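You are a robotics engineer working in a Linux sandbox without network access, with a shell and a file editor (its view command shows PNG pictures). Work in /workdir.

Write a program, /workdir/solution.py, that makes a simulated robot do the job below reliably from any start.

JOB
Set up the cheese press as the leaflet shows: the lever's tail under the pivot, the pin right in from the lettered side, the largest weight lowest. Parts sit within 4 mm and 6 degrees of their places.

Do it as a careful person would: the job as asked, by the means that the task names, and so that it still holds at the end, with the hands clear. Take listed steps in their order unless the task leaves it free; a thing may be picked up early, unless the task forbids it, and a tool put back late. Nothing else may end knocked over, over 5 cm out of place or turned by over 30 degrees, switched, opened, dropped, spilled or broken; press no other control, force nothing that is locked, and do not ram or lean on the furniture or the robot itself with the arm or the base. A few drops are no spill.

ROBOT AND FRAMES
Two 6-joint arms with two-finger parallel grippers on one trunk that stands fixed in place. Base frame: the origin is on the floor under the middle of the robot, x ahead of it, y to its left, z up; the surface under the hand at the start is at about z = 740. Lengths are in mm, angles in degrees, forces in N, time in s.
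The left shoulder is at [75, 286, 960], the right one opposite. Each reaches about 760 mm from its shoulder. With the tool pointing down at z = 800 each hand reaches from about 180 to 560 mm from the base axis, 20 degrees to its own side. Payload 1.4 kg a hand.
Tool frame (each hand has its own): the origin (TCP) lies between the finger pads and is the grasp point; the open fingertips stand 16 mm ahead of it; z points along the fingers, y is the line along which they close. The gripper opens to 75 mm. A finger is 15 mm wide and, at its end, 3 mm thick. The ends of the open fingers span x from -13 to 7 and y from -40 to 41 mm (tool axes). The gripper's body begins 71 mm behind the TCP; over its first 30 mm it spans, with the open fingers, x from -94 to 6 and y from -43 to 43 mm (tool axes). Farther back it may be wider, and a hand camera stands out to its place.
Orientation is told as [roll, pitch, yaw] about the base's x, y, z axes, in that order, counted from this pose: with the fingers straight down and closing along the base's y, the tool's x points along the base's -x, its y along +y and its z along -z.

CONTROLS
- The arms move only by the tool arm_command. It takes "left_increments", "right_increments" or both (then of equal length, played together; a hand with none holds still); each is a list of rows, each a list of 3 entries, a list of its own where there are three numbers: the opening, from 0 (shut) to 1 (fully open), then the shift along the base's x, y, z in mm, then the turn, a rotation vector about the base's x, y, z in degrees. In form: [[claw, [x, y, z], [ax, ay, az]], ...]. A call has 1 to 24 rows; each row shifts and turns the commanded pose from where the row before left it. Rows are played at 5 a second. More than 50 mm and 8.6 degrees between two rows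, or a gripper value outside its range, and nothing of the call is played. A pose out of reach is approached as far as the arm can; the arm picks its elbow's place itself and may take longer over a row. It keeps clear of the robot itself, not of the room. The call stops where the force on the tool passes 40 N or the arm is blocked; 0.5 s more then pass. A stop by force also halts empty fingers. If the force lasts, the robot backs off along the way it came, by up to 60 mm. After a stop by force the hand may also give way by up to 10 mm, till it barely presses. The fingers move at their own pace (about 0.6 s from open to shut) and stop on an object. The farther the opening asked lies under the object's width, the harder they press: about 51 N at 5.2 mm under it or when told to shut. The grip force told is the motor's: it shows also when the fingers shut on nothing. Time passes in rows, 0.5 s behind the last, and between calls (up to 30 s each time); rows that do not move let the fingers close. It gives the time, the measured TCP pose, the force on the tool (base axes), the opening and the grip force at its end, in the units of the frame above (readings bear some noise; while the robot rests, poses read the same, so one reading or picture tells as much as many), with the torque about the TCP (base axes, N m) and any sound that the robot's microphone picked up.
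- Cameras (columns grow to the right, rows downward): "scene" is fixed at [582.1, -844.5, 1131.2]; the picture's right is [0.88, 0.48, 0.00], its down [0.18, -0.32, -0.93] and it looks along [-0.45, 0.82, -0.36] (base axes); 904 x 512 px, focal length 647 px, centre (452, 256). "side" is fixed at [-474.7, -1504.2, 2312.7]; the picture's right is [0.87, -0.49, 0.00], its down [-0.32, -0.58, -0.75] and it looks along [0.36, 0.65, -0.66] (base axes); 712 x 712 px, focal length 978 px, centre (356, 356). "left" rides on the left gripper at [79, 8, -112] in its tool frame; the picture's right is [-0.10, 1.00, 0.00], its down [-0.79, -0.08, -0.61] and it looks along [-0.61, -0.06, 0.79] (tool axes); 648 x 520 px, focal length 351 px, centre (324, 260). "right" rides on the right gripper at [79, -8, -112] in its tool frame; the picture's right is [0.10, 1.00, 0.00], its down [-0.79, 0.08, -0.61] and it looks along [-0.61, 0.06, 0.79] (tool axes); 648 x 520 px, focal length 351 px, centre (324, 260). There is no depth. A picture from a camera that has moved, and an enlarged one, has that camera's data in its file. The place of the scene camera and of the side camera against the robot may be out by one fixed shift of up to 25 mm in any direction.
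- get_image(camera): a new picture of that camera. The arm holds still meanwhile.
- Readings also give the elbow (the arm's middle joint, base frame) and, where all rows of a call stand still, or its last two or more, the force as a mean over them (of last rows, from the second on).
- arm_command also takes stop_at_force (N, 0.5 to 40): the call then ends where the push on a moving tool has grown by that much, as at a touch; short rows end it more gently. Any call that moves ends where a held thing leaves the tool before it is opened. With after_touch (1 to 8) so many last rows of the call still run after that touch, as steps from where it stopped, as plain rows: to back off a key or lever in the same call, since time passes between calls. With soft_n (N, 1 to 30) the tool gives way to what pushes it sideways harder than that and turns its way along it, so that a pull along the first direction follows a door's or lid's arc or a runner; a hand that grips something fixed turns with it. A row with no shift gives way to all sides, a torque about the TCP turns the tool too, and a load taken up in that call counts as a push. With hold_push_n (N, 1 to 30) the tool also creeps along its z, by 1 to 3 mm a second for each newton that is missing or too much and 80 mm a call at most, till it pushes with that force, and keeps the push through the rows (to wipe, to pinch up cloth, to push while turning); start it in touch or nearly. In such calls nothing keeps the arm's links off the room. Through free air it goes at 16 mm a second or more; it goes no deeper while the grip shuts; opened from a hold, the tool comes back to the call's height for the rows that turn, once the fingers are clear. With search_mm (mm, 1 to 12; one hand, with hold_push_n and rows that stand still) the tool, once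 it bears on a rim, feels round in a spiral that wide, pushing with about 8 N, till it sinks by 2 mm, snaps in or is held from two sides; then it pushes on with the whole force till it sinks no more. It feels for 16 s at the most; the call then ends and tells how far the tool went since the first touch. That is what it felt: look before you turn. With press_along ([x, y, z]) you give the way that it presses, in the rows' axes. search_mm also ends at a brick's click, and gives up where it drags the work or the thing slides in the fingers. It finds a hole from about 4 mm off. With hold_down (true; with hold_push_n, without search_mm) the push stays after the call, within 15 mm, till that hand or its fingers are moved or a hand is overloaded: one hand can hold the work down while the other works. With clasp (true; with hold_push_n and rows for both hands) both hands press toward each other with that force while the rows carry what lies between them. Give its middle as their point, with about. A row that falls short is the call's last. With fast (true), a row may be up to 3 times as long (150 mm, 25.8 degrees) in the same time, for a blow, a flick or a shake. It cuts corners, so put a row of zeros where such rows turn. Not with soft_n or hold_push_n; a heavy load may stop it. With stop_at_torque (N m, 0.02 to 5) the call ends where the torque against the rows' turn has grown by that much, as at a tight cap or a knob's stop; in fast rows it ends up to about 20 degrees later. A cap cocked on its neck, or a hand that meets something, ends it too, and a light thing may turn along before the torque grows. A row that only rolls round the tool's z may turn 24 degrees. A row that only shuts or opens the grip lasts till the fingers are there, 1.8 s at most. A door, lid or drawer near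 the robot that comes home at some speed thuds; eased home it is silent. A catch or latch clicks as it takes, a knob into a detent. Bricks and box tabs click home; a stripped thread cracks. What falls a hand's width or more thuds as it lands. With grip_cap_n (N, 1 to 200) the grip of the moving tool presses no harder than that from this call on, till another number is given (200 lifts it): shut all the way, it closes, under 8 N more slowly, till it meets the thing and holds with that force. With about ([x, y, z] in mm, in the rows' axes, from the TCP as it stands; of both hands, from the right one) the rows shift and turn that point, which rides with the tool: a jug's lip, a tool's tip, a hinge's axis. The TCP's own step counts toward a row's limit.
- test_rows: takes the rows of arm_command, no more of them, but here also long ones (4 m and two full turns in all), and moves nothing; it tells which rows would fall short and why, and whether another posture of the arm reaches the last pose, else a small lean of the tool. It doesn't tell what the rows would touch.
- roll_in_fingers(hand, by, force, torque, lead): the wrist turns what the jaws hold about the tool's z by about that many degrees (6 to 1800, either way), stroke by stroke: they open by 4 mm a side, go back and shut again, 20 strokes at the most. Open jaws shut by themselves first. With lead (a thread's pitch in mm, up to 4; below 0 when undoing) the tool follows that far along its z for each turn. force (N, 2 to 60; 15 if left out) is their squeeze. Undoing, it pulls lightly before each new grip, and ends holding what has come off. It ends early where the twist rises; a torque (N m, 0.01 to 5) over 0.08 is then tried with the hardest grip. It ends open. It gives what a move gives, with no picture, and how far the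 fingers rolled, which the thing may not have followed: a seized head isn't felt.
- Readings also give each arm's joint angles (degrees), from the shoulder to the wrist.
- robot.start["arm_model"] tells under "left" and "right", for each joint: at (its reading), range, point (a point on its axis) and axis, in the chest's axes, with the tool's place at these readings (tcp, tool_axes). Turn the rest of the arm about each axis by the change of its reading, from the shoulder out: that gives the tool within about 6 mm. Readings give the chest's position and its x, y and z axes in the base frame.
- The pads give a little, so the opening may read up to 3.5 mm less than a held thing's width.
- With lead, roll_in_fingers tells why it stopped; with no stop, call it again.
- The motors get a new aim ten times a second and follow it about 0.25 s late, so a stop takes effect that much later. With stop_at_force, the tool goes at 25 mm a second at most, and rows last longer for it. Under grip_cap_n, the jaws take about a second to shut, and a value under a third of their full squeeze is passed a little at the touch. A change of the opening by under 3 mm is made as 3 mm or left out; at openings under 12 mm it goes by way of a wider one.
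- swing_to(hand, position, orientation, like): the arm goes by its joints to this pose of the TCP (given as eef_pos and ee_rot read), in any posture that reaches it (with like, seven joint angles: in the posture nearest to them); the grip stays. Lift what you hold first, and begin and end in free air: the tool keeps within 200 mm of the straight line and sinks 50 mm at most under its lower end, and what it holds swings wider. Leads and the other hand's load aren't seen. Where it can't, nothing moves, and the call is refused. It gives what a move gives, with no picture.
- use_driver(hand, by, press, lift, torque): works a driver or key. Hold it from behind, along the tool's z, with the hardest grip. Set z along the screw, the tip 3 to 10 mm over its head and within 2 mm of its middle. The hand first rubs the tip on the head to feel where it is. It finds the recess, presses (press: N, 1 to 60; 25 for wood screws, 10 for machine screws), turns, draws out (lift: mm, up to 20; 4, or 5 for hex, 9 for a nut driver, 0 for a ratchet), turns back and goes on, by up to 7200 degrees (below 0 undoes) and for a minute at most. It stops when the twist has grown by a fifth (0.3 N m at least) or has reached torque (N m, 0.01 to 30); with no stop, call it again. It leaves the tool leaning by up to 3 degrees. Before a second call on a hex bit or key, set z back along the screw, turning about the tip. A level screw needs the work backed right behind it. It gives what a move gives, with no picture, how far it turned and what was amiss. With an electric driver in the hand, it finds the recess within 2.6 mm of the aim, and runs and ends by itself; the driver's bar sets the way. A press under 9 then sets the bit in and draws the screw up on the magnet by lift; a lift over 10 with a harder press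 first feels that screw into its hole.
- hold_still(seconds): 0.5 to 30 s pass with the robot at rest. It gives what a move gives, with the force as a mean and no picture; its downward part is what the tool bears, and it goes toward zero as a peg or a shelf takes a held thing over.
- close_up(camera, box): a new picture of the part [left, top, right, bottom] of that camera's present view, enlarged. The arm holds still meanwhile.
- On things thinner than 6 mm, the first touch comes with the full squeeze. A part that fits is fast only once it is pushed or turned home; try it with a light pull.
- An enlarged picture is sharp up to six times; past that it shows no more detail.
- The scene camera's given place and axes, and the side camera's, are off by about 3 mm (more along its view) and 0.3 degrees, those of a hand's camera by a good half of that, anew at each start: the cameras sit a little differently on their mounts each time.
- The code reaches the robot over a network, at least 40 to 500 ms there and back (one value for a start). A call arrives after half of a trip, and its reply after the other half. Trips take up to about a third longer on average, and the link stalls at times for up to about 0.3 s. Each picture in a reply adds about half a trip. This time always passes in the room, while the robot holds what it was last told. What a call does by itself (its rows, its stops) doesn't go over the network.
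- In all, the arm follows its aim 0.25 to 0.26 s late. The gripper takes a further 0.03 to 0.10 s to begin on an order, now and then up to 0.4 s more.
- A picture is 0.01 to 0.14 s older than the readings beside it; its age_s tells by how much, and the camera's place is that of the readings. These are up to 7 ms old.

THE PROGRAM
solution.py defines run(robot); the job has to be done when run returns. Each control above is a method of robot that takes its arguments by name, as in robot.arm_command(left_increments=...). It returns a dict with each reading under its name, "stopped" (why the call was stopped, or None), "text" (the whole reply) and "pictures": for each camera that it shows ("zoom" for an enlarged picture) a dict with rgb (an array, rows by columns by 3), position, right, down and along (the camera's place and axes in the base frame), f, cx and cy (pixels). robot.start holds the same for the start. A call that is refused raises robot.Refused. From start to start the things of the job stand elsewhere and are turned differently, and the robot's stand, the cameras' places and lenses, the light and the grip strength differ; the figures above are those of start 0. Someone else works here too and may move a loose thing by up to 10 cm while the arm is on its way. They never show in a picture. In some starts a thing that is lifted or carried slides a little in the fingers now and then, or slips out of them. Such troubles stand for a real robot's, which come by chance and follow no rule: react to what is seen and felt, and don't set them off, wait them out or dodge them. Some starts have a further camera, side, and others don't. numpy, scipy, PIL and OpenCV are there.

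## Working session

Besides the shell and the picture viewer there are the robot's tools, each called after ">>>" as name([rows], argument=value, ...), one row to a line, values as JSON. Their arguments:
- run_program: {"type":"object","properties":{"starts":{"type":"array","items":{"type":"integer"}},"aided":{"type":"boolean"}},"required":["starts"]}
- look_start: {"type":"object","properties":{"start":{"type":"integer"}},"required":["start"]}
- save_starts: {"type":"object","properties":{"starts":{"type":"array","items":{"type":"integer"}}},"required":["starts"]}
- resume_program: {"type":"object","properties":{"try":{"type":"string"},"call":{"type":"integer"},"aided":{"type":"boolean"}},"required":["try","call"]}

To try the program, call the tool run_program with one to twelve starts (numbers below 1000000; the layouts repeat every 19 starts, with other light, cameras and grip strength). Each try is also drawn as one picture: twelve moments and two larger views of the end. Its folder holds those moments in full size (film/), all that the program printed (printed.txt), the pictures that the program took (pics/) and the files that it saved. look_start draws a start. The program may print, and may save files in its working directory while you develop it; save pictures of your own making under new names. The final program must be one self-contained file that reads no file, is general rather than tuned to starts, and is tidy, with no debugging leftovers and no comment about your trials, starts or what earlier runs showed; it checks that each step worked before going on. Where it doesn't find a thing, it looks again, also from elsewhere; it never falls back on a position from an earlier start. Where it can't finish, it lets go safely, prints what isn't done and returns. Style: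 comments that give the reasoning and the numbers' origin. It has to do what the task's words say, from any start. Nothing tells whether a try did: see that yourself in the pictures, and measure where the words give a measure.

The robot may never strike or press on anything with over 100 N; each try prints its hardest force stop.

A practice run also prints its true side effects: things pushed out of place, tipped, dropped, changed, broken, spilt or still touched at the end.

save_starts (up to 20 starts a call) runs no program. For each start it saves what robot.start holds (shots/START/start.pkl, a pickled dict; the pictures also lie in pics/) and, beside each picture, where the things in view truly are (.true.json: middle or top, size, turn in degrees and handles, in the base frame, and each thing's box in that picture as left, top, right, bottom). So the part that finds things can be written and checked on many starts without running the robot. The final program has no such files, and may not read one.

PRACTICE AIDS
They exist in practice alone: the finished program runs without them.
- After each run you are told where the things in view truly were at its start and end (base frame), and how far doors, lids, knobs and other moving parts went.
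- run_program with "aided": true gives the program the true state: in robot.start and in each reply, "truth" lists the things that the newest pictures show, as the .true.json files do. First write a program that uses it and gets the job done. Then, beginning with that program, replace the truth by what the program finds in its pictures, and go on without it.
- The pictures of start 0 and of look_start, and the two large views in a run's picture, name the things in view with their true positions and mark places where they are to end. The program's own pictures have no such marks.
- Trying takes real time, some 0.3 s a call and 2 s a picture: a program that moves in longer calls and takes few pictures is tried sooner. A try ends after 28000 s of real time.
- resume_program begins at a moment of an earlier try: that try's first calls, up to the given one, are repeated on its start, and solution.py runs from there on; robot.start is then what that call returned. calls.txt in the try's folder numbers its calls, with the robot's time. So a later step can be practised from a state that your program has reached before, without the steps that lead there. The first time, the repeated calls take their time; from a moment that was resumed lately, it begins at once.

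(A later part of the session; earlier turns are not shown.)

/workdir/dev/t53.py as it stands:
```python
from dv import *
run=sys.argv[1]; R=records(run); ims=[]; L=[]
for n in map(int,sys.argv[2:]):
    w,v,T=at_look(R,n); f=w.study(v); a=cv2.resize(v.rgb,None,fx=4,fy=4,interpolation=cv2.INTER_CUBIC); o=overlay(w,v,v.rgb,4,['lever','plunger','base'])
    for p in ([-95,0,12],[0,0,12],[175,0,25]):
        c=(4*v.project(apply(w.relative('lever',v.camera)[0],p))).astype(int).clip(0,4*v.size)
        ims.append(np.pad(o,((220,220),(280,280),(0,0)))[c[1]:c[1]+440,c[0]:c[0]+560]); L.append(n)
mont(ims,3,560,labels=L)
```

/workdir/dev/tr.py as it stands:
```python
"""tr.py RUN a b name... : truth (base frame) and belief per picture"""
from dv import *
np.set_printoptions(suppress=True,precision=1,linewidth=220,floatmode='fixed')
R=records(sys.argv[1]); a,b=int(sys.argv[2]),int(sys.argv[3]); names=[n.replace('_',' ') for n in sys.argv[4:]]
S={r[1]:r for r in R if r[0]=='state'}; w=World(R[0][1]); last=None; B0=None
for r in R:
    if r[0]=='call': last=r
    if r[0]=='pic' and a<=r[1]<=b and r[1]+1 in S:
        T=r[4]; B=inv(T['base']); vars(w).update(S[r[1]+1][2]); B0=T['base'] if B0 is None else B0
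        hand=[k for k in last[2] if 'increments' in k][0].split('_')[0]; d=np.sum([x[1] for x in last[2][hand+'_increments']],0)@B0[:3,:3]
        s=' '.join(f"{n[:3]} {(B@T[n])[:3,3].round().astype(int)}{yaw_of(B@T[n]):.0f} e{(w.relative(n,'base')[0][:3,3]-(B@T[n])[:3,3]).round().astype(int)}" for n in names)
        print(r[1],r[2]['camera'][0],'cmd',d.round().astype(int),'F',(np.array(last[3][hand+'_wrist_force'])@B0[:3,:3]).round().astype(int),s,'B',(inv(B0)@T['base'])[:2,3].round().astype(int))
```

```bash
cd /workdir/dev; export OMP_NUM_THREADS=1; cat crop.py; python3 crop.py 017_start5 pin 75 4 450 192 198 200 203 && echo ok
```

```text
"""crop.py RUN name halfpx cols W n... : raw and overlay round a part -> m.png ; n<0 raw only"""
from dv import *
R=records(sys.argv[1]); name=sys.argv[2].replace('_',' '); h=int(sys.argv[3]); ims=[]; L=[]
for n in map(int,sys.argv[6:]):
    w,v,T=at_look(R,abs(n)); f=w.study(v) if n>0 else {}; s=max(1,int(sys.argv[5])/(2*h))
    c=v.project(apply(w.relative(name,v.camera)[0],SHAPES[name].middle)); hh=min(h,*(v.size//2)); c=np.clip(c,hh,v.size-hh).astype(int)
    for im in [cv2.resize(v.rgb,None,fx=s,fy=s,interpolation=cv2.INTER_CUBIC)]+([overlay(w,v,v.rgb,s)] if n>0 else []):
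        ims.append(im[int((c[1]-hh)*s):int((c[1]+hh)*s),int((c[0]-hh)*s):int((c[0]+hh)*s)]); L.append(abs(n))
mont(ims,int(sys.argv[4]),int(sys.argv[5]),labels=L)
ok
```

View /workdir/m.png

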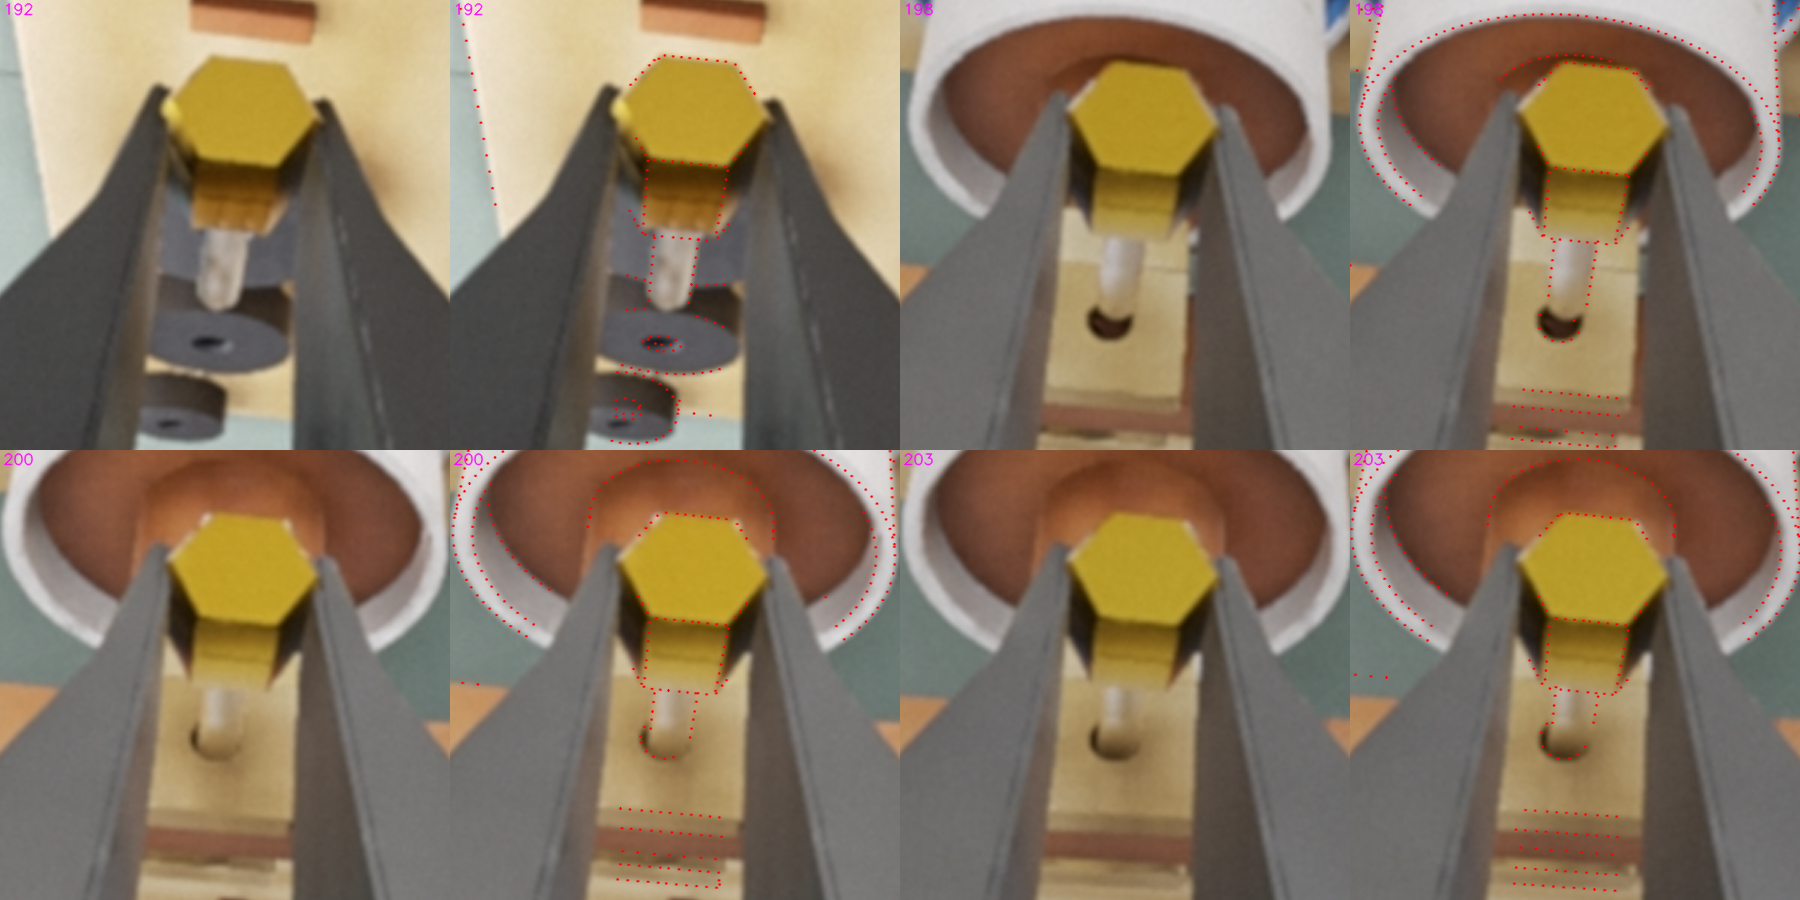

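```bash
cd /workdir/dev; export OMP_NUM_THREADS=1; python3 t53.py 017_start5 100 172 179 && echo ok; cat calib.py calib2.py
```

```text
ok
"""collect: python3 calib.py out.pkl stride run...   (per picture normal equations with edge-group parameters)"""
import glob,sys,pickle,types
import numpy as np
files=sorted(glob.glob('/workdir/src/*.py'))
G=types.ModuleType('core'); sys.modules['core']=G; g=G.__dict__
exec(open(files[0]).read(),g)
exec('''
KEYS=[]
def gid(k):
    if k not in KEYS: KEYS.append(k)
    return KEYS.index(k)
_S=Shape
def rr(v): return tuple(float(round(x,1)) for x in v)
class Shape(_S):
    def __init__(s): _S.__init__(s); s.edges=np.zeros((0,14))
    def ring(s,radius,z,weight=1.0,at=UPRIGHT):
        p=circle(radius,z,s.FINE); R=at[:3,:3].T; n=len(p); sg=-1 if (z<0) else 1
        k=gid(('ring',radius,abs(z),weight,rr(abs(at[:3,3]))))
        s.edges=np.vstack([s.edges,np.c_[apply(at,p),unit(np.cross(Z,p))@R,np.full(n,weight),np.full(n,k),unit(p*[1,1,0])@R,np.tile(sg*Z@R,(n,1))]]); return s
    def line(s,a,b,weight,side=None):
        e=_S.line(s,a,b,weight); n=len(e); t=unit(b-a); m=(a+b)/2
        if side: k,d1,d2=side; d2=np.linspace(-1,1,n)[:,None]*d1
        else:
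            ax=[i for i in range(3) if i!=abs(t).argmax()]; E=np.diag([1,-1 if m[1]<0 else 1,1.]); d1,d2=E[ax[0]],np.tile(E[ax[1]],(n,1))
            k=gid(('line','xyz'[ax[0]]+'xyz'[ax[1]],rr([m[0],abs(m[1]),m[2]]),weight))
        return np.c_[e,np.full(n,k),np.tile(d1,(n,1)),d2]
    def edges_from(s,eye):
        edges=[s.edges]
        for at,r0,z0,r1,z1 in s.sides:
            x,y,z=apply(inv(at),eye); c=(r0+(r1-r0)*(z-z0)/(z1-z0))/max(np.hypot(x,y),1e-6)
            if abs(c)<1:
                for a in np.arctan2(y,x)+np.arccos(c)*np.array([1,-1]):
                    o=np.array([np.cos(a),np.sin(a),0])
                    edges.append(s.line(apply(at,r0*o+z0*Z),apply(at,r1*o+z1*Z),1.0,(gid(('side',r0,z0,z1)),at[:3,:3]@o,0)))
        return np.vstack(edges)
''',g)
for f in files[1:]: exec(open(f).read().replace("self.points, self.weights = points[keep], edges[keep, 6]","self.points, self.weights = points[keep], edges[keep, 6]; self.rows = edges[keep]"),g)
from dv import *
if __name__=='__main__':
  out=[]
  for run in sys.argv[3:]:
    R=records(run); nums=[r[1] for r in R if r[0]=='state']; cams={r[1]:r[2]['camera'] for r in R if r[0]=='pic'}
    for i,n in enumerate(nums):
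        if n not in cams or (i%int(sys.argv[2]) and cams[n]!='scene'): continue
        w,v,T=at_look(R,n); F=w.study(v); item=dict(run=run,n=n,cam=cams[n],things={})
        for name,f in F.items():
            if not f.taken or name=='leaflet': continue
            pose=f.pose; o=Outline(v,f.shape,pose,f.solids,700)
            if len(o.points)<10: continue
            noise=np.hypot(.5,.25*v.focal/np.median(o.points[:,2])); reach=3*max(1,noise/.8); px=v.project(o.points)
            off,clear=v.edge_near(px,o.normals,reach); wt=np.maximum(o.weights,.5)*clear/(1+(2.5*off/reach)**2)**2
            J=o.normal_slopes(); Rm=pose[:3,:3].T; u=(px-v.centre)/v.focal
            item['things'][name]=dict(pose=pose,J=J.astype('f4'),off=off,wt=wt/(1+wt.sum()/120)/noise**2,met=clear*np.exp(-(off/(2*noise))**2),
                keys=[KEYS[int(k)] for k in o.rows[:,7]],d=np.c_[(J[:,:3]*(o.rows[:,8:11]@Rm)).sum(1),(J[:,:3]*(o.rows[:,11:14]@Rm)).sum(1)],
                lens=np.c_[(o.normals*u).sum(1),(o.normals*u).sum(1)*(u*u).sum(1)]*v.focal/100,held=w.parent[name] in HANDS,truth=T.get(name),q=f.quality)
        out.append(item)
  pickle.dump(out,open(sys.argv[1],'wb'))
from dv import *
import scipy.sparse as sp, scipy.sparse.linalg as sl, collections
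np.set_printoptions(suppress=True,precision=2,linewidth=200)
D=[x for f in sys.argv[1].split(',') for x in pickle.load(open(f,'rb'))]
CEN={'base':[50,0,92.5],'pan':[0,0,9],'plate':[0,0,10],'mold':[0,0,34],'follower':[0,0,18],'plunger':[0,0,38],'lever':[49,0,37],'pin':[12,0,0],'left board':[0,0,9],'right board':[0,0,12],**{w:[0,0,7] for w in WEIGHTS}}
idx={}
def I(k,n):
    if k not in idx: idx[k]=np.arange(n)+I.n; I.n+=n
    return idx[k]
I.n=0; pose={}; prior={}; obs=[]; stat=collections.defaultdict(list)
for it in D:
    th={n:t for n,t in it['things'].items() if t['truth'] is not None}
    ref=next((n for n in ('base','right board','left board') if n in th),None)
    if not ref or len(th)<2: continue
    ck=(it['run'],it['n']); 
    err=lambda C:{n:norm(apply(C@t['pose'],CEN[n])-apply(t['truth'],CEN[n])) for n,t in th.items()}
    C=min((th[ref]['truth']@k@inv(th[ref]['pose']) for k in spin([0,180])),key=lambda C:np.median(list(err(C).values()))+np.mean(list(err(C).values()))/100)
    th={n:t for n,t in th.items() if err(C)[n]<7}
    if len(th)<2: continue
    pose[ck]=C; I(ck,6)
    for n,t in th.items():
        tk=(ck,n) if t['held'] else (it['run'],n,tuple(t['truth'][:3,3].round()))
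        if tk not in pose:
            pose[tk]=pose[ck]@t['pose']; prior[tk]=(n,t['truth'],t['held']); I(tk,6)
            if n in ROUND: pass
        P=np.zeros((len(t['off']),0)); keys=sorted(set(t['keys']),key=str); kk=np.array([keys.index(k) for k in t['keys']]); nm='board' if 'board' in n else n; nm=nm
        cols=np.concatenate([I((nm,k),2) for k in keys]+[I(('lens',it['cam']=='scene'),2)])
        P=np.concatenate([t['d']*(kk==i)[:,None] for i in range(len(keys))]+[t['lens']],1)
        for i,k in enumerate(keys): stat[nm,k].append((t['met'][kk==i].sum(),(kk==i).sum()))
        Q=np.linalg.qr(np.sqrt(t['wt'])[:,None]*np.c_[t['J'],P,t['off']],mode='r')[:-1]
        obs.append((ck,tk,n,t['pose'],Q,cols))
x=np.zeros(I.n); par=np.concatenate([v for k,v in idx.items() if k not in pose])
for rnd in range(4):
    r_,c_,v_,b=[],[],[],[]; res=[]
    def add(cols,A,y):
        r_.append(np.repeat(np.arange(len(y))+add.n,len(cols))); c_.append(np.tile(cols,len(y))); v_.append(A.ravel()); b.append(y); add.n+=len(y)
    add.n=0
    for ck,tk,n,at,Q,cols in obs:
        C,T=pose[ck],pose[tk]; rel=inv(C)@T
        if n in ROUND: at=at@spin(angle_about(Z,X,(inv(at)@rel)[:3,0]))
        elif n=='pin' or n=='plunger' or 'board' in n: at=min((at@k for k in (likenesses(n) if 'board' not in n else spin([0,180]))),key=lambda a:norm(difference(a,rel)[3:]))
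        M=inv(twist_map(T[:3,3],C[:3,:3])); JT=M@twist_map(T[:3,3],np.eye(3)); JC=-M@twist_map(C[:3,3],np.eye(3))
        y=Q[:,-1]-Q[:,:6]@difference(at,rel)-Q[:,6:-1]@x[cols]; s=norm(y[:6]); res.append((n,s)); k=1 if rnd==0 else 1/np.sqrt(1+(s/6)**2)
        add(np.r_[idx[ck],idx[tk],cols],k*np.c_[Q[:,:6]@JC,Q[:,:6]@JT,Q[:,6:-1]],k*y)
    pr=collections.defaultdict(list)
    for tk,(n,tr,held) in prior.items():
        T=pose[tk]; c=T[:3,:3]@CEN[n]; y=apply(tr,CEN[n])+[0,0,.5*(n=='base')]-T[:3,3]-c; A=np.c_[np.eye(3),np.radians(np.cross(np.eye(3),c).T)]
        flat=not held and tilt_of(T)<2.5 and n not in('pin','lever'); sd=np.array([.4,.4,.05 if flat and (n=='base' or tr[2,3]<751 and n!='plunger' and 'board' not in n) else .5])*np.sqrt(1+(norm(y)/1.5)**2*(rnd>0))*(2 if held else 1)
        add(idx[tk],A/sd[:,None],y/sd); pr[n].append(y)
        t=np.degrees(np.cross(T[:3,2],Z)); s=np.array([.1 if flat else 30]*2+[30.]); 
        if n in('base','lever') or 'board' in n: t[2]=(yaw_of(tr)-yaw_of(T)+90)%180-90; s[2]=.4
        add(idx[tk][3:],np.diag(1/s),t/s)
    add(par,np.eye(len(par))/1.0,-x[par]/1.0)
    for k in (True,False):
        if 'nolens' in sys.argv and ('lens',k) in idx: add(idx['lens',k],np.eye(2)*1e3,-x[idx['lens',k]]*1e3)
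    A=sp.csr_matrix((np.concatenate(v_),(np.concatenate(r_),np.concatenate(c_))),shape=(add.n,I.n)); A.eliminate_zeros(); H=(A.T@A+1e-6*sp.eye(I.n)).tocsc(); lu=sl.splu(H); dx=lu.solve(A.T@np.concatenate(b))
    for k in pose: pose[k]=nudged(pose[k],dx[idx[k]])
    x[par]+=dx[par]
print(len(D),'pics; resid',{n:round(float(np.median([s for m,s in res if m==n])),1) for n in CEN if any(m==n for m,s in res)})
print('truth resid rms',{n:np.sqrt(np.mean(np.square(v),0)).round(1).tolist() for n,v in pr.items()})
print('lens %',[(k,x[v]) for k,v in idx.items() if k[0]=='lens'])
hs=collections.defaultdict(list)
for tk,(n,tr,held) in prior.items():
    if not held: hs[n,round(tr[2,3]-740,1)].append(pose[tk][2,3]-740)
print('heights',{k:round(float(np.mean(v)),1) for k,v in sorted(hs.items())})
last=None
for (n,k),s in sorted(stat.items(),key=lambda e:str(e[0])):
    s=np.sum(s,0); i=idx[n,k]
    if s[1]<300 or len(sys.argv)>2 and sys.argv[2]!='nolens' and n not in sys.argv[2].split(','): continue
    E=np.zeros((I.n,2)); E[i,[0,1]]=1; sd=np.sqrt(lu.solve(E)[i,[0,1]])
    if n!=last: print(n); last=n
    print('  ',' '.join(str(a).replace(' ','').replace('.0','') for a in k if a!=(0,0,0)),'| %dk met %.2f'%(s[1]/1000,s[0]/s[1]),' '.join('%+.1f%s'%(a,'?'*int(b>.25)) for a,b in zip(x[i],sd)))
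```

View /workdir/m.png

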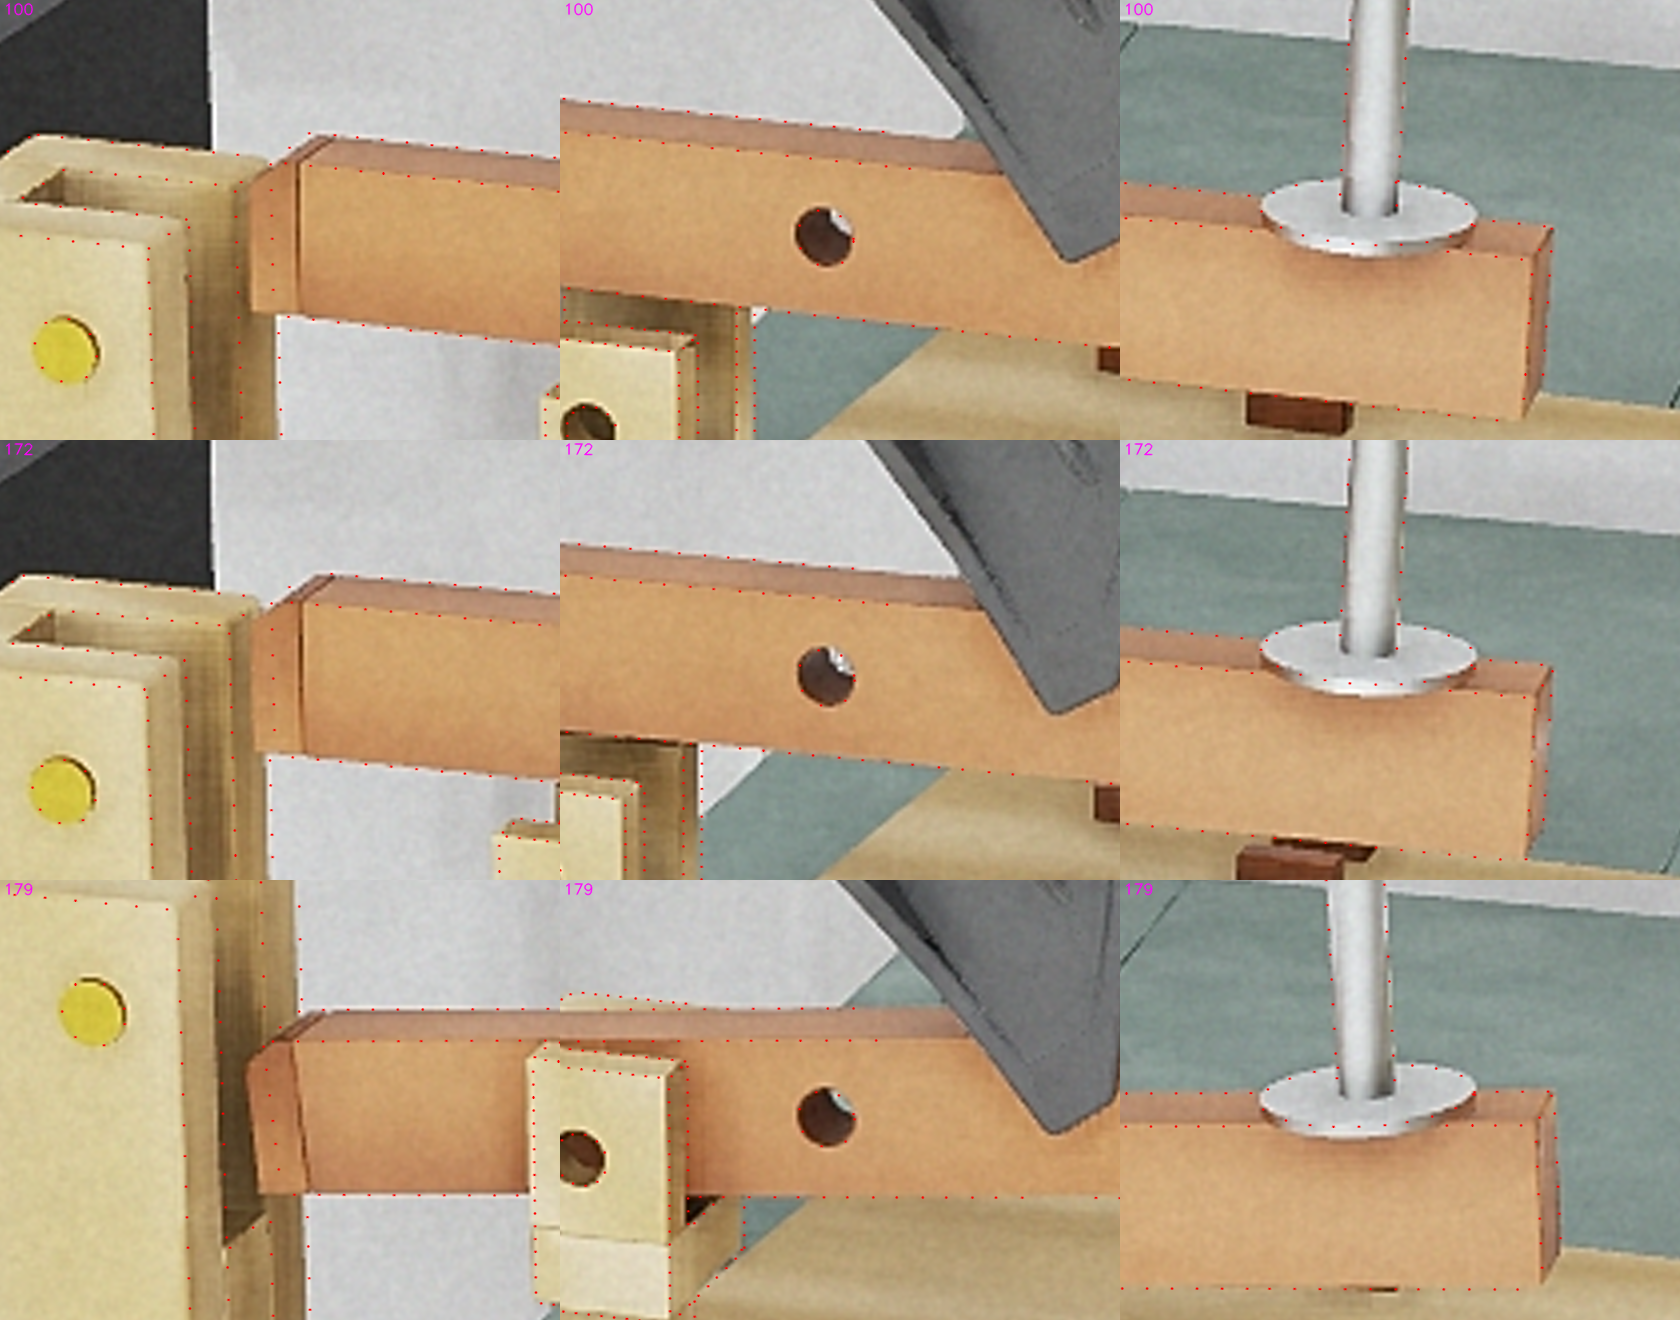

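```bash
cd /workdir/dev; export OMP_NUM_THREADS=1; python3 tr.py 017_start5 172 188 lever plunger | cut -c1-150; for s in 9 7 4; do echo == $s; a=$(grep -A3 "== bring lever" ../runs/017_start$s/log.txt | grep -o "look#[0-9]*" | head -1 | cut -c6-); b=$(grep -B2 "HOME lever" ../runs/017_start$s/log.txt | grep -o "#[0-9]*" | head -1 | cut -c2-); python3 tr.py 017_start$s $((a+4)) $b lever plunger | cut -c1-150; done
```

```text
172 s cmd [ 0 -3 -4] F [ 1 -1  1] lev [ 37   2 170]-0 e[-2 -2 -4] plu [-5  1 88]-2 e[0 0 0] B [0 0]
173 l cmd [-1 -2 -3] F [ 2 -2  0] lev [ 36  -1 166]-1 e[-1  1 -8] plu [-5  1 88]-2 e[0 0 0] B [0 0]
174 l cmd [ 0  0 -8] F [ 1 -1  0] lev [ 35  -1 158]-1 e[ 0  1 -4] plu [-5  1 88]-2 e[0 0 0] B [0 0]
175 l cmd [ 0  0 -5] F [-3  2  0] lev [ 35  -1 156]-1 e[-1  0 -7] plu [-5  1 88]-2 e[1 0 0] B [0 0]
176 l cmd [ 0  0 -6] F [-1 -1  1] lev [ 34   0 150]-2 e[-3  1 -6] plu [-5  1 88]-2 e[1 0 0] B [0 0]
177 l cmd [-3  2  0] F [ 6 -5  0] lev [ 28   0 146]-1 e[ 4  1 -1] plu [-5  1 88]-1 e[1 0 0] B [0 0]
178 l cmd [-1  1  4] F [ 4 -3 -1] lev [ 28   1 150]-0 e[ 4  1 -5] plu [-5  1 88]-1 e[1 0 0] B [0 0]
179 s cmd [-1  1  4] F [ 4 -3 -1] lev [ 28   1 150]-0 e[ 3  1 -3] plu [-5  1 88]-1 e[0 0 0] B [0 0]
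180 l cmd [-1  0  1] F [ 5 -4  0] lev [ 27   2 152]-0 e[-5 -1 -6] plu [-5  1 88]-1 e[1 0 0] B [0 0]
181 l cmd [-9  0 -1] F [ 5 -3 -2] lev [ 18   1 150]-0 e[-3  0 -5] plu [-5  0 88]-1 e[1 0 0] B [0 0]
182 l cmd [-7  0 -1] F [ 4 -4  0] lev [ 11   1 150]-0 e[-1  0 -5] plu [-5  1 88]-1 e[ 1 -1  0] B [0 0]
183 l cmd [-6  0 -1] F [ 5 -4 -1] lev [  6   2 150]-0 e[ 4 -1 -5] plu [-5  1 88]-0 e[ 2 -1  0] B [0 0]
184 s cmd [-6  0 -1] F [ 5 -4 -1] lev [  6   2 150]-0 e[ 0 -1 -4] plu [-5  1 88]-0 e[ 1 -1  0] B [0 0]
185 l cmd [-7 -1 -5] F [-3  2 -2] lev [  3   0 150]-0 e[-2  1 -8] plu [-5  1 88]-0 e[ 1 -1  0] B [0 0]
186 l cmd [-4  0 -6] F [1 1 1] lev [ -1   0 142]-0 e[ 1  1 -4] plu [-5  1 88]-0 e[1 0 0] B [0 0]
187 l cmd [ 0  0 -4] F [-5  4  2] lev [ -1   0 140]-0 e[ 1  1 -2] plu [-5  1 88]-0 e[1 0 0] B [0 0]
188 l cmd [-1  1 48] F [ 0 -1 -3] lev [  2  -1 138]-0 e[-2  1  1] plu [-4  0 88]-0 e[0 1 0] B [0 0]
== 9
103 s cmd [2 2 0] F [4 7 0] lev [ 36   1 171]-0 e[-1 -1 -5] plu [ 0  0 89]180 e[1 1 0] B [0 0]
104 l cmd [ 0  0 -5] F [7 8 1] lev [ 36   0 164]-0 e[ 1  1 -1] plu [ 0  0 89]180 e[1 1 0] B [0 0]
105 l cmd [ 1  0 -6] F [6 6 5] lev [ 38  -1 163]1 e[-2  2 -1] plu [ 1  0 89]-179 e[0 1 0] B [0 0]
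106 l cmd [-1  0 -3] F [6 6 5] lev [ 39  -1 161]1 e[-2  2 -1] plu [ 1  0 89]-179 e[0 1 0] B [0 0]
107 l cmd [-1  0 -3] F [6 5 5] lev [ 41   0 159]-0 e[-8  0 -3] plu [ 1  0 89]-179 e[0 2 0] B [0 0]
108 l cmd [-3  1  1] F [6 7 0] lev [ 34  -2 153]1 e[1 3 1] plu [ 0  0 89]-179 e[0 1 0] B [0 0]
109 l cmd [ 2  0 -1] F [6 7 0] lev [ 35  -1 154]1 e[ 0  2 -3] plu [ 0  0 89]-179 e[0 2 0] B [0 0]
110 l cmd [ 1  0 -6] F [5 5 1] lev [ 35   0 150]1 e[-2  1 -5] plu [ 0  1 89]-179 e[-1  1  0] B [0 0]
111 l cmd [-3  0 -1] F [ 5  8 -1] lev [ 30   0 148]1 e[ 3  1 -3] plu [ 0  0 89]-179 e[0 2 0] B [0 0]
112 s cmd [-3  0 -1] F [ 5  8 -1] lev [ 30   0 148]1 e[ 1  1 -1] plu [ 0  0 89]-179 e[-1  1  0] B [0 0]
113 l cmd [-2  0  2] F [4 6 0] lev [ 29   0 151]1 e[-3  1 -3] plu [ 0  0 89]-179 e[-1  2  0] B [0 0]
114 l cmd [-9  0 -1] F [ 6  5 -1] lev [ 24  -1 153]1 e[ 2  1 -5] plu [ 0 -1 89]-179 e[-1  2  0] B [0 0]
115 l cmd [-3  0 -1] F [ 4  2 -1] lev [ 23  -1 153]1 e[-2  2 -8] plu [ 0 -1 89]-179 e[-1  2  0] B [0 0]
116 l cmd [-3 -1 -2] F [5 5 0] lev [ 19  -1 150]-0 e[-4  2 -5] plu [ 0  0 89]180 e[0 2 0] B [0 0]
117 l cmd [-6  0  0] F [ 5  5 -1] lev [ 12   0 149]-0 e[-6  0 -5] plu [ 0  0 89]180 e[-1  2  0] B [0 0]
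118 l cmd [-5 -1  0] F [ 5  7 -1] lev [  4   0 148]-0 e[ 3  1 -4] plu [ 0  0 89]180 e[0 2 0] B [0 0]
119 s cmd [-5 -1  0] F [ 5  7 -1] lev [  4   0 148]-0 e[-1  0 -4] plu [ 0  0 89]180 e[-1  1  0] B [0 0]
120 l cmd [-4  0 -4] F [-4 -4 -3] lev [  1   0 147]1 e[ 0  1 -4] plu [ 0  0 89]180 e[0 1 0] B [0 0]
121 l cmd [-1  0 -4] F [-4 -4 -1] lev [  0   0 145]1 e[ 1  2 -5] plu [ 0  0 89]180 e[0 1 0] B [0 0]
122 l cmd [ 0 -1 -6] F [-3 -1  2] lev [  0   0 140]1 e[1 2 0] plu [-1  0 89]180 e[2 2 0] B [0 0]
123 l cmd [-2  1 48] F [-2 -1 -3] lev [  3   1 138]-0 e[-2  1  2] plu [ 0  0 89]180 e[0 2 0] B [0 0]
== 7
98 s cmd [ 2  2 -7] F [-1 -1  1] lev [ 36  -1 168]0 e[-1  0 -4] plu [ 0 -1 88]0 e[0 1 0] B [0 0]
99 l cmd [-1  0 -3] F [7 4 4] lev [ 35  -2 164]0 e[-1  2  1] plu [ 0 -1 88]0 e[0 1 0] B [0 0]
100 l cmd [0 1 0] F [5 4 6] lev [ 34  -1 164]0 e[0 1 1] plu [ 0  0 88]0 e[1 0 0] B [0 0]
101 l cmd [1 1 0] F [ 1 -1  3] lev [ 34   0 164]0 e[0 0 1] plu [ 0  0 88]0 e[0 0 0] B [0 0]
102 l cmd [1 1 0] F [-3 -4 -2] lev [ 34   0 164]0 e[3 2 1] plu [ 0  1 88]0 e[0 0 0] B [0 0]
103 l cmd [1 1 0] F [-6 -5 -4] lev [ 36   2 164]0 e[ 0  1 -7] plu [ 0  1 88]0 e[0 0 0] B [0 0]
104 l cmd [-1 -1 -6] F [4 3 0] lev [ 36   3 156]0 e[ 0  0 -4] plu [ 0  1 88]0 e[0 0 0] B [0 0]
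105 l cmd [ 0 -1 -3] F [6 5 0] lev [ 35   3 152]0 e[ 1 -1 -4] plu [ 0  1 88]0 e[0 0 0] B [0 0]
106 l cmd [ 0 -1 -4] F [6 5 0] lev [ 35   3 146]0 e[-3 -1 -1] plu [ 0  1 88]0 e[0 0 0] B [0 0]
107 l cmd [-4  1  3] F [6 5 0] lev [ 29   2 148]1 e[ 3  0 -3] plu [ 0  0 88]0 e[0 1 0] B [0 0]
108 s cmd [-4  1  3] F [6 5 0] lev [ 29   2 148]1 e[ 1  0 -2] plu [ 0  0 88]0 e[0 1 0] B [0 0]
109 l cmd [-2  0  1] F [5 5 0] lev [ 26   1 150]1 e[ 1  2 -3] plu [ 0  0 88]1 e[0 1 0] B [0 0]
110 l cmd [-9  1 -2] F [ 5  5 -1] lev [ 22   2 152]2 e[ 2 -1 -6] plu [ 0  0 88]1 e[0 1 0] B [0 0]
111 l cmd [-3 -1 -1] F [5 5 0] lev [ 19   0 150]1 e[-6  1 -5] plu [ 0  0 88]1 e[0 1 0] B [0 0]
112 l cmd [-8  0 -1] F [ 5  4 -1] lev [  9   1 150]1 e[-1  1 -4] plu [ 0  0 88]1 e[0 1 0] B [0 0]
113 l cmd [-4  0  0] F [ 2  3 -2] lev [  4   1 150]1 e[ 4  1 -5] plu [ 0  0 88]1 e[0 1 0] B [0 0]
114 s cmd [-4  0  0] F [ 2  3 -2] lev [  4   1 150]1 e[ 0  0 -8] plu [ 0  0 88]1 e[0 1 0] B [0 0]
115 l cmd [-5 -1 -8] F [-6 -5 -2] lev [  1   1 146]1 e[ 0  0 -6] plu [ 0  0 88]1 e[0 1 0] B [0 0]
116 l cmd [-2 -1 -4] F [-5 -5 -2] lev [ -1   0 144]1 e[ 2  2 -5] plu [ 0  0 88]1 e[0 1 0] B [0 0]
117 l cmd [ 0  0 -5] F [-4 -5  0] lev [ -1   1 140]1 e[ 2  1 -1] plu [ 0  0 88]1 e[-1  1  0] B [0 0]
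118 l cmd [-2  0 48] F [-1 -1 -2] lev [  1   1 138]1 e[0 0 1] plu [ 1  0 88]1 e[-1  1  0] B [0 0]
== 4
108 r cmd [  56 -211  -81] F [0 0 2] lev [154 -53  22]84 e[ 0 -2  0] plu [-1 -1 88]-180 e[0 1 0] B [0 0]
109 r cmd [  0  -3 -28] F [0 0 2] lev [154 -53  22]84 e[ 0 -2  0] plu [-1 -1 88]-180 e[0 1 0] B [0 0]
110 r cmd [  0  -1 -23] F [0 0 3] lev [154 -53  22]84 e[ 0 -1  0] plu [-1 -1 88]-180 e[0 1 0] B [0 0]
111 r cmd [-1  1  1] F [-3 -1  0] lev [154 -53  22]84 e[-1 -2 47] plu [-1 -1 88]-180 e[0 1 0] B [0 0]
112 r cmd [ 1  1 48] F [-1  0 -4] lev [155 -54  70]84 e[-4 -5 20] plu [-1 -1 88]-180 e[0 1 0] B [0 0]
113 r cmd [-3 -3 21] F [-1  0 -5] lev [151 -58  90]84 e[-114   60   96] plu [-1 -1 88]-180 e[0 1 0] B [0 0]
114 r cmd [-39  -7 -23] F [-3 -3  2] lev [ 39  -2 186]1 e[-4  2 -9] plu [-1 -1 88]-180 e[0 1 0] B [0 0]
115 r cmd [ -3   2 -10] F [-2 -2  0] lev [ 36   0 176]1 e[-1  2 -7] plu [-1 -1 88]-180 e[0 0 0] B [0 0]
116 r cmd [ 0  0 -6] F [-4 -4  0] lev [ 36   1 170]0 e[-1  0  0] plu [-1 -1 88]-180 e[-1  0  0] B [0 0]
117 s cmd [ 0  0 -6] F [-4 -4  0] lev [ 36   1 170]0 e[-3  2 -3] plu [-1 -1 88]-180 e[0 0 0] B [0 0]
118 r cmd [-1  0 -3] F [-4 -5 -1] lev [ 33   3 166]0 e[ 1 -1  1] plu [-1 -1 88]-180 e[0 0 0] B [0 0]
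119 r cmd [ 1 -1  0] F [-4 -3  0] lev [ 33   3 166]0 e[ 1 -2  1] plu [-1 -1 88]-180 e[0 0 0] B [0 0]
120 r cmd [ 1 -1  0] F [ 1  1 -3] lev [ 33   2 166]0 e[ 0 -2  3] plu [-1 -1 88]-180 e[0 0 0] B [0 0]
121 r cmd [ 1 -1  0] F [ 4  3 -3] lev [ 33  -1 168]1 e[ 4  2 -3] plu [-1 -1 88]-180 e[0 0 0] B [0 0]
122 r cmd [ 1  1 -2] F [-5 -3  1] lev [ 36   1 164]1 e[-1  0 -4] plu [-1 -1 88]-180 e[0 0 0] B [0 0]
123 r cmd [-1  0 -7] F [-3 -3  0] lev [ 36   1 160]1 e[-1  1 -6] plu [-1 -1 88]-179 e[0 0 0] B [0 0]
124 r cmd [-1  1 -7] F [-3 -4  1] lev [ 35   2 154]1 e[-1 -1 -2] plu [-1 -1 88]-179 e[0 0 0] B [0 0]
125 r cmd [ 0  0 -5] F [ 0 -1  1] lev [ 34   0 152]1 e[ 1  1 -5] plu [-1 -1 88]-179 e[0 0 0] B [0 0]
126 r cmd [ 0  1 -3] F [-2 -3  1] lev [ 35   2 146]1 e[-5 -2  2] plu [-1 -1 88]-179 e[0 0 0] B [0 0]
127 r cmd [-4 -1  6] F [ 6  3 -3] lev [ 27  -1 152]1 e[ 4  2 -4] plu [-1 -2 88]-179 e[0 1 0] B [0 0]
128 r cmd [0 2 0] F [ 6  5 -2] lev [ 27   0 152]1 e[ 4  0 -4] plu [-1  0 88]-179 e[ 0 -1  0] B [0 0]
129 s cmd [0 2 0] F [ 6  5 -2] lev [ 27   1 152]1 e[ 4 -1 -5] plu [-1  0 88]-179 e[1 0 0] B [0 0]
130 r cmd [-1  0  0] F [ 5  3 -2] lev [ 26   0 152]1 e[-1  2 -7] plu [-1  0 88]-179 e[0 0 0] B [0 0]
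131 r cmd [-9  0 -1] F [ 6  4 -3] lev [ 21   2 150]1 e[ 0  0 -4] plu [-1  0 88]-179 e[ 0 -1  0] B [0 0]
132 r cmd [-3  0  1] F [ 6  4 -3] lev [ 17   1 150]1 e[ 0  0 -4] plu [-1  0 88]-179 e[ 0 -1  0] B [0 0]
133 r cmd [-6  0 -1] F [ 5  3 -1] lev [ 12   1 152]1 e[-3 -1 -6] plu [-1  0 88]-179 e[ 0 -1  0] B [0 0]
134 r cmd [-7  0 -1] F [ 6  5 -3] lev [  4   1 150]0 e[ 5 -1 -4] plu [-1  0 88]-179 e[ 0 -1  0] B [0 0]
135 s cmd [-7  0 -1] F [ 6  5 -3] lev [  4   1 150]0 e[ -3   0 -10] plu [-1  0 88]-179 e[1 0 0] B [0 0]
136 r cmd [-6  0 -8] F [-2 -2  3] lev [ -1   2 142]1 e[ 3  0 -3] plu [-3  0 88]-180 e[2 0 0] B [0 0]
137 r cmd [ 0 -1 -1] F [-3 -2  4] lev [ -1   2 140]1 e[ 2 -1 -1] plu [-3  0 88]-179 e[2 0 0] B [0 0]
138 r cmd [-1 -1  0] F [ 6  5 -2] lev [ -1   2 142]1 e[ 2  0 -3] plu [-3  0 88]-179 e[ 2 -1  0] B [0 0]
139 r cmd [ 0 -1 -3] F [-2 -2  5] lev [ -1   1 140]1 e[ 2  0 -1] plu [-3  0 88]-179 e[ 2 -1  0] B [0 0]
140 r cmd [ 1  1 48] F [-1  0 -2] lev [  2   0 138]0 e[-1  0  1] plu [-2 -1 88]-180 e[0 0 0] B [0 0]
```

```bash
cd /workdir/dev; export OMP_NUM_THREADS=1; sed -i 's/vars(w).update(S\[r\[1\]+1\]\[2\]); /vars(w).update(S[r[1]+1][2]); w.posture=S[r[1]][2]["posture"] if r[1] in S else w.posture; /' tr.py; for s in 9 7 4; do echo == $s; grep -n "pin" ../runs/017_start$s/log.txt | grep -v "look#\|glance#\|wide" | cut -c1-130 | head -12; done; python3 tr.py 017_start9 143 160 pin plunger lever | cut -c1-170
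```

```text
== 9
12:  80  51.4 c25 find pin True (array([ 292. , -417.4,  758.9]), 'tilt 0') [ 295. -417.  759.]
246: 961 489.6 c276 == take pin
247: 975 489.6 c276 PLAN pin right cost 7.8 down [ 304.8 -396.6  759. ] pad [-9.   0.   1.5] lean -15
253:1021 528.5 c287 == bring pin
254:1033 528.5 c287 PLAN pin right cost 7.7 down [ 297.2 -416.9  759. ] pad [-10.5   0.1   2.1] lean -17
261:1072 552.8 c294    LEFT pin true [ 412.9 -152.2   19. ] est-true [-0.2 -1.1  1.6]
263:1077 556.5 c296 == take pin
264:1077 556.5 c296 PLAN pin right cost 0.6 home pad [-9.  0.  3.] lean 22
270:1104 573.8 c305 == bring pin
271:1104 573.8 c305 PLAN pin right cost 0.3 home pad [-8.4  0.1  2.5] lean 23
355:1384 681.2 c378    LEFT pin true [  4.4 -21.6 149. ] est-true [-0.5  5.6  0.4]
357:1388 684.9 c380 == take pin
== 7
12:  97  51.7 c25 find pin True (array([ 242.4, -416.3,  758.9]), 'tilt 1') [ 245. -417.  759.]
233: 872 477.6 c265 == take pin
234: 886 477.6 c265 PLAN pin right cost 8.4 down [ 234.2 -394.7  759. ] pad [-9.   0.   1.5] lean -15
241: 930 518.2 c279 == bring pin
242: 943 518.2 c279 PLAN pin right cost 7.4 down [ 234.1 -394.7  759. ] pad [-8.3 -0.1  1.4] lean -16
249: 984 544.8 c287    LEFT pin true [ 381.2 -114.3   19. ] est-true [ 1.2 -0.3  0.5]
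251: 988 548.5 c289 == take pin
252: 989 548.5 c289 PLAN pin right cost 0.3 home pad [-9.   0.   2.2] lean 12
259:1015 566.5 c300 == bring pin
260:1015 566.5 c300 PLAN pin right cost 0.4 home pad [-11.1  -0.3   2.5] lean 9
485:1839 858.6 c504 FAIL in bring the pin does not go in
501:1872 873.9 c513 == bring pin
== 4
12:  92  57.4 c24 find pin True (array([ 345.5, -357.9,  759.2]), 'tilt 2') [ 347. -359.  759.]
275:1172 652.4 c306 == take pin
276:1190 652.4 c306 PLAN pin right cost 8.6 down [ 353.4 -271.5  759. ] pad [-9.   0.   2.2] lean 12
283:1239 696.0 c318 == bring pin
284:1253 696.0 c318 PLAN pin right cost 8.5 down [ 353.4 -271.5  759. ] pad [-10.9  -0.1   2.5] lean 10
291:1298 724.3 c325    LEFT pin true [123.7 225.   19. ] est-true [-1.4  1.7 -1.1]
293:1303 728.4 c327 == take pin
294:1304 728.4 c327 PLAN pin left cost 1.4 home pad [-9.  0.  4.] lean 48
300:1355 766.8 c340 == bring pin
301:1355 766.8 c340 PLAN pin left cost 0.0 home pad [-9.4  0.1  2.8] lean 47
449:1896 1022.7 c494 FAIL in bring the pin does not go in
459:1940 1043.2 c505 == bring pin
143 r cmd [1 0 3] F [ 5 -5 -2] pin [ -1 -49 152]92 e[ 0  5 -2] plu [-1  0 89]180 e[1 1 0] lev [  2   1 138]-0 e[0 1 1] B [0 0]
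144 r cmd [1 0 1] F [ 0 -1  0] pin [ -1 -49 152]92 e[ 0  5 -2] plu [-1  0 89]180 e[1 1 0] lev [  2   1 138]-0 e[0 1 1] B [0 0]
145 r cmd [1 7 1] F [ 4 -5 -2] pin [  2 -44 154]93 e[-1  6 -3] plu [-1  2 89]-178 e[ 1 -1  0] lev [  2   3 139]3 e[ 0 -2  0] B [0 0]
146 r cmd [0 3 0] F [ 4 -6 -1] pin [  2 -43 154]93 e[ 0  7 -3] plu [ 0  2 89]-178 e[ 0 -1  0] lev [  1   4 139]3 e[ 1 -3  0] B [0 0]
147 r cmd [ 0 10  0] F [ 2 -4 -3] pin [  2 -32 153]93 e[-1  6 -2] plu [ 0  3 89]-176 e[ 0 -1  0] lev [  2   5 139]4 e[ 1 -3  0] B [0 0]
148 r cmd [0 8 1] F [ 5 -7 -4] pin [  2 -26 153]94 e[ 0  6 -2] plu [ 0  5 89]-175 e[ 1 -2  0] lev [  2   6 140]5 e[ 1 -4 -1] B [0 0]
149 r cmd [0 3 1] F [ 4 -7 -3] pin [  2 -25 153]95 e[ 0  6 -2] plu [ 0  5 89]-175 e[ 1 -2  0] lev [  2   6 140]5 e[ 1 -4 -1] B [0 0]
150 r cmd [ 0 10  0] F [ 5 -9 -2] pin [  3 -23 153]96 e[-1  6 -2] plu [ 0  5 89]-175 e[ 1 -2  0] lev [  2   7 140]5 e[ 1 -5 -1] B [0 0]
151 r cmd [0 3 1] F [-3 -3  0] pin [  3 -23 153]96 e[-1  6 -2] plu [ 0  5 89]-175 e[ 1 -1  0] lev [  2   7 140]5 e[ 1 -5 -1] B [0 0]
152 r cmd [0 3 1] F [-5  1  3] pin [  3 -22 153]96 e[-1  5 -3] plu [ 0  5 89]-175 e[ 1 -1  0] lev [  2   7 139]5 e[ 1 -5  0] B [0 0]
153 r cmd [0 3 1] F [  4 -12  -5] pin [  3 -21 153]97 e[ 0  7 -2] plu [ 0  6 89]-175 e[ 1 -2  0] lev [  1   8 139]5 e[ 2 -6  0] B [0 0]
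154 r cmd [  4 -37   6] F [-6  6 -2] pin [  6 -52 156]96 e[-1  6 -3] plu [ 2 -1 92]-177 e[ 0  4 -3] lev [  2  -1 143]-0 e[ 1  4 -4] B [0 0]
155 r cmd [  0 -11   2] F [-2  4 -2] pin [  8 -63 159]97 e[-1  7 -3] plu [ 2  1 89]-178 e[0 1 0] lev [  3   0 138]-0 e[0 3 1] B [0 0]
156 r cmd [-1 -6  0] F [-4  5  0] pin [  8 -72 159]97 e[-2  7 -4] plu [ 2  1 89]-178 e[0 0 0] lev [  3   0 138]-0 e[0 3 1] B [0 0]
157 r cmd [-1 -1 -3] F [-2  3  0] pin [  5 -74 157]97 e[-2  7 -3] plu [ 2  1 89]-178 e[ 0 -1  0] lev [  3   0 138]-0 e[0 3 1] B [0 0]
158 r cmd [ 0  3 -1] F [ 1  0 -2] pin [  7 -73 158]96 e[-2  8 -4] plu [ 2  1 89]-178 e[ 0 -1  0] lev [  3   0 138]-0 e[0 3 1] B [0 0]
159 s cmd [ 0  3 -1] F [ 1  0 -2] pin [  7 -73 158]96 e[-1  4 -1] plu [ 2  1 89]-178 e[0 0 0] lev [  3   0 138]-0 e[0 3 1] B [0 0]
160 r cmd [-3  8 -5] F [ 4 -3 -1] pin [  4 -64 155]94 e[-1  4  0] plu [ 2  1 89]-178 e[0 0 0] lev [  3   0 138]-0 e[0 2 1] B [0 0]
```

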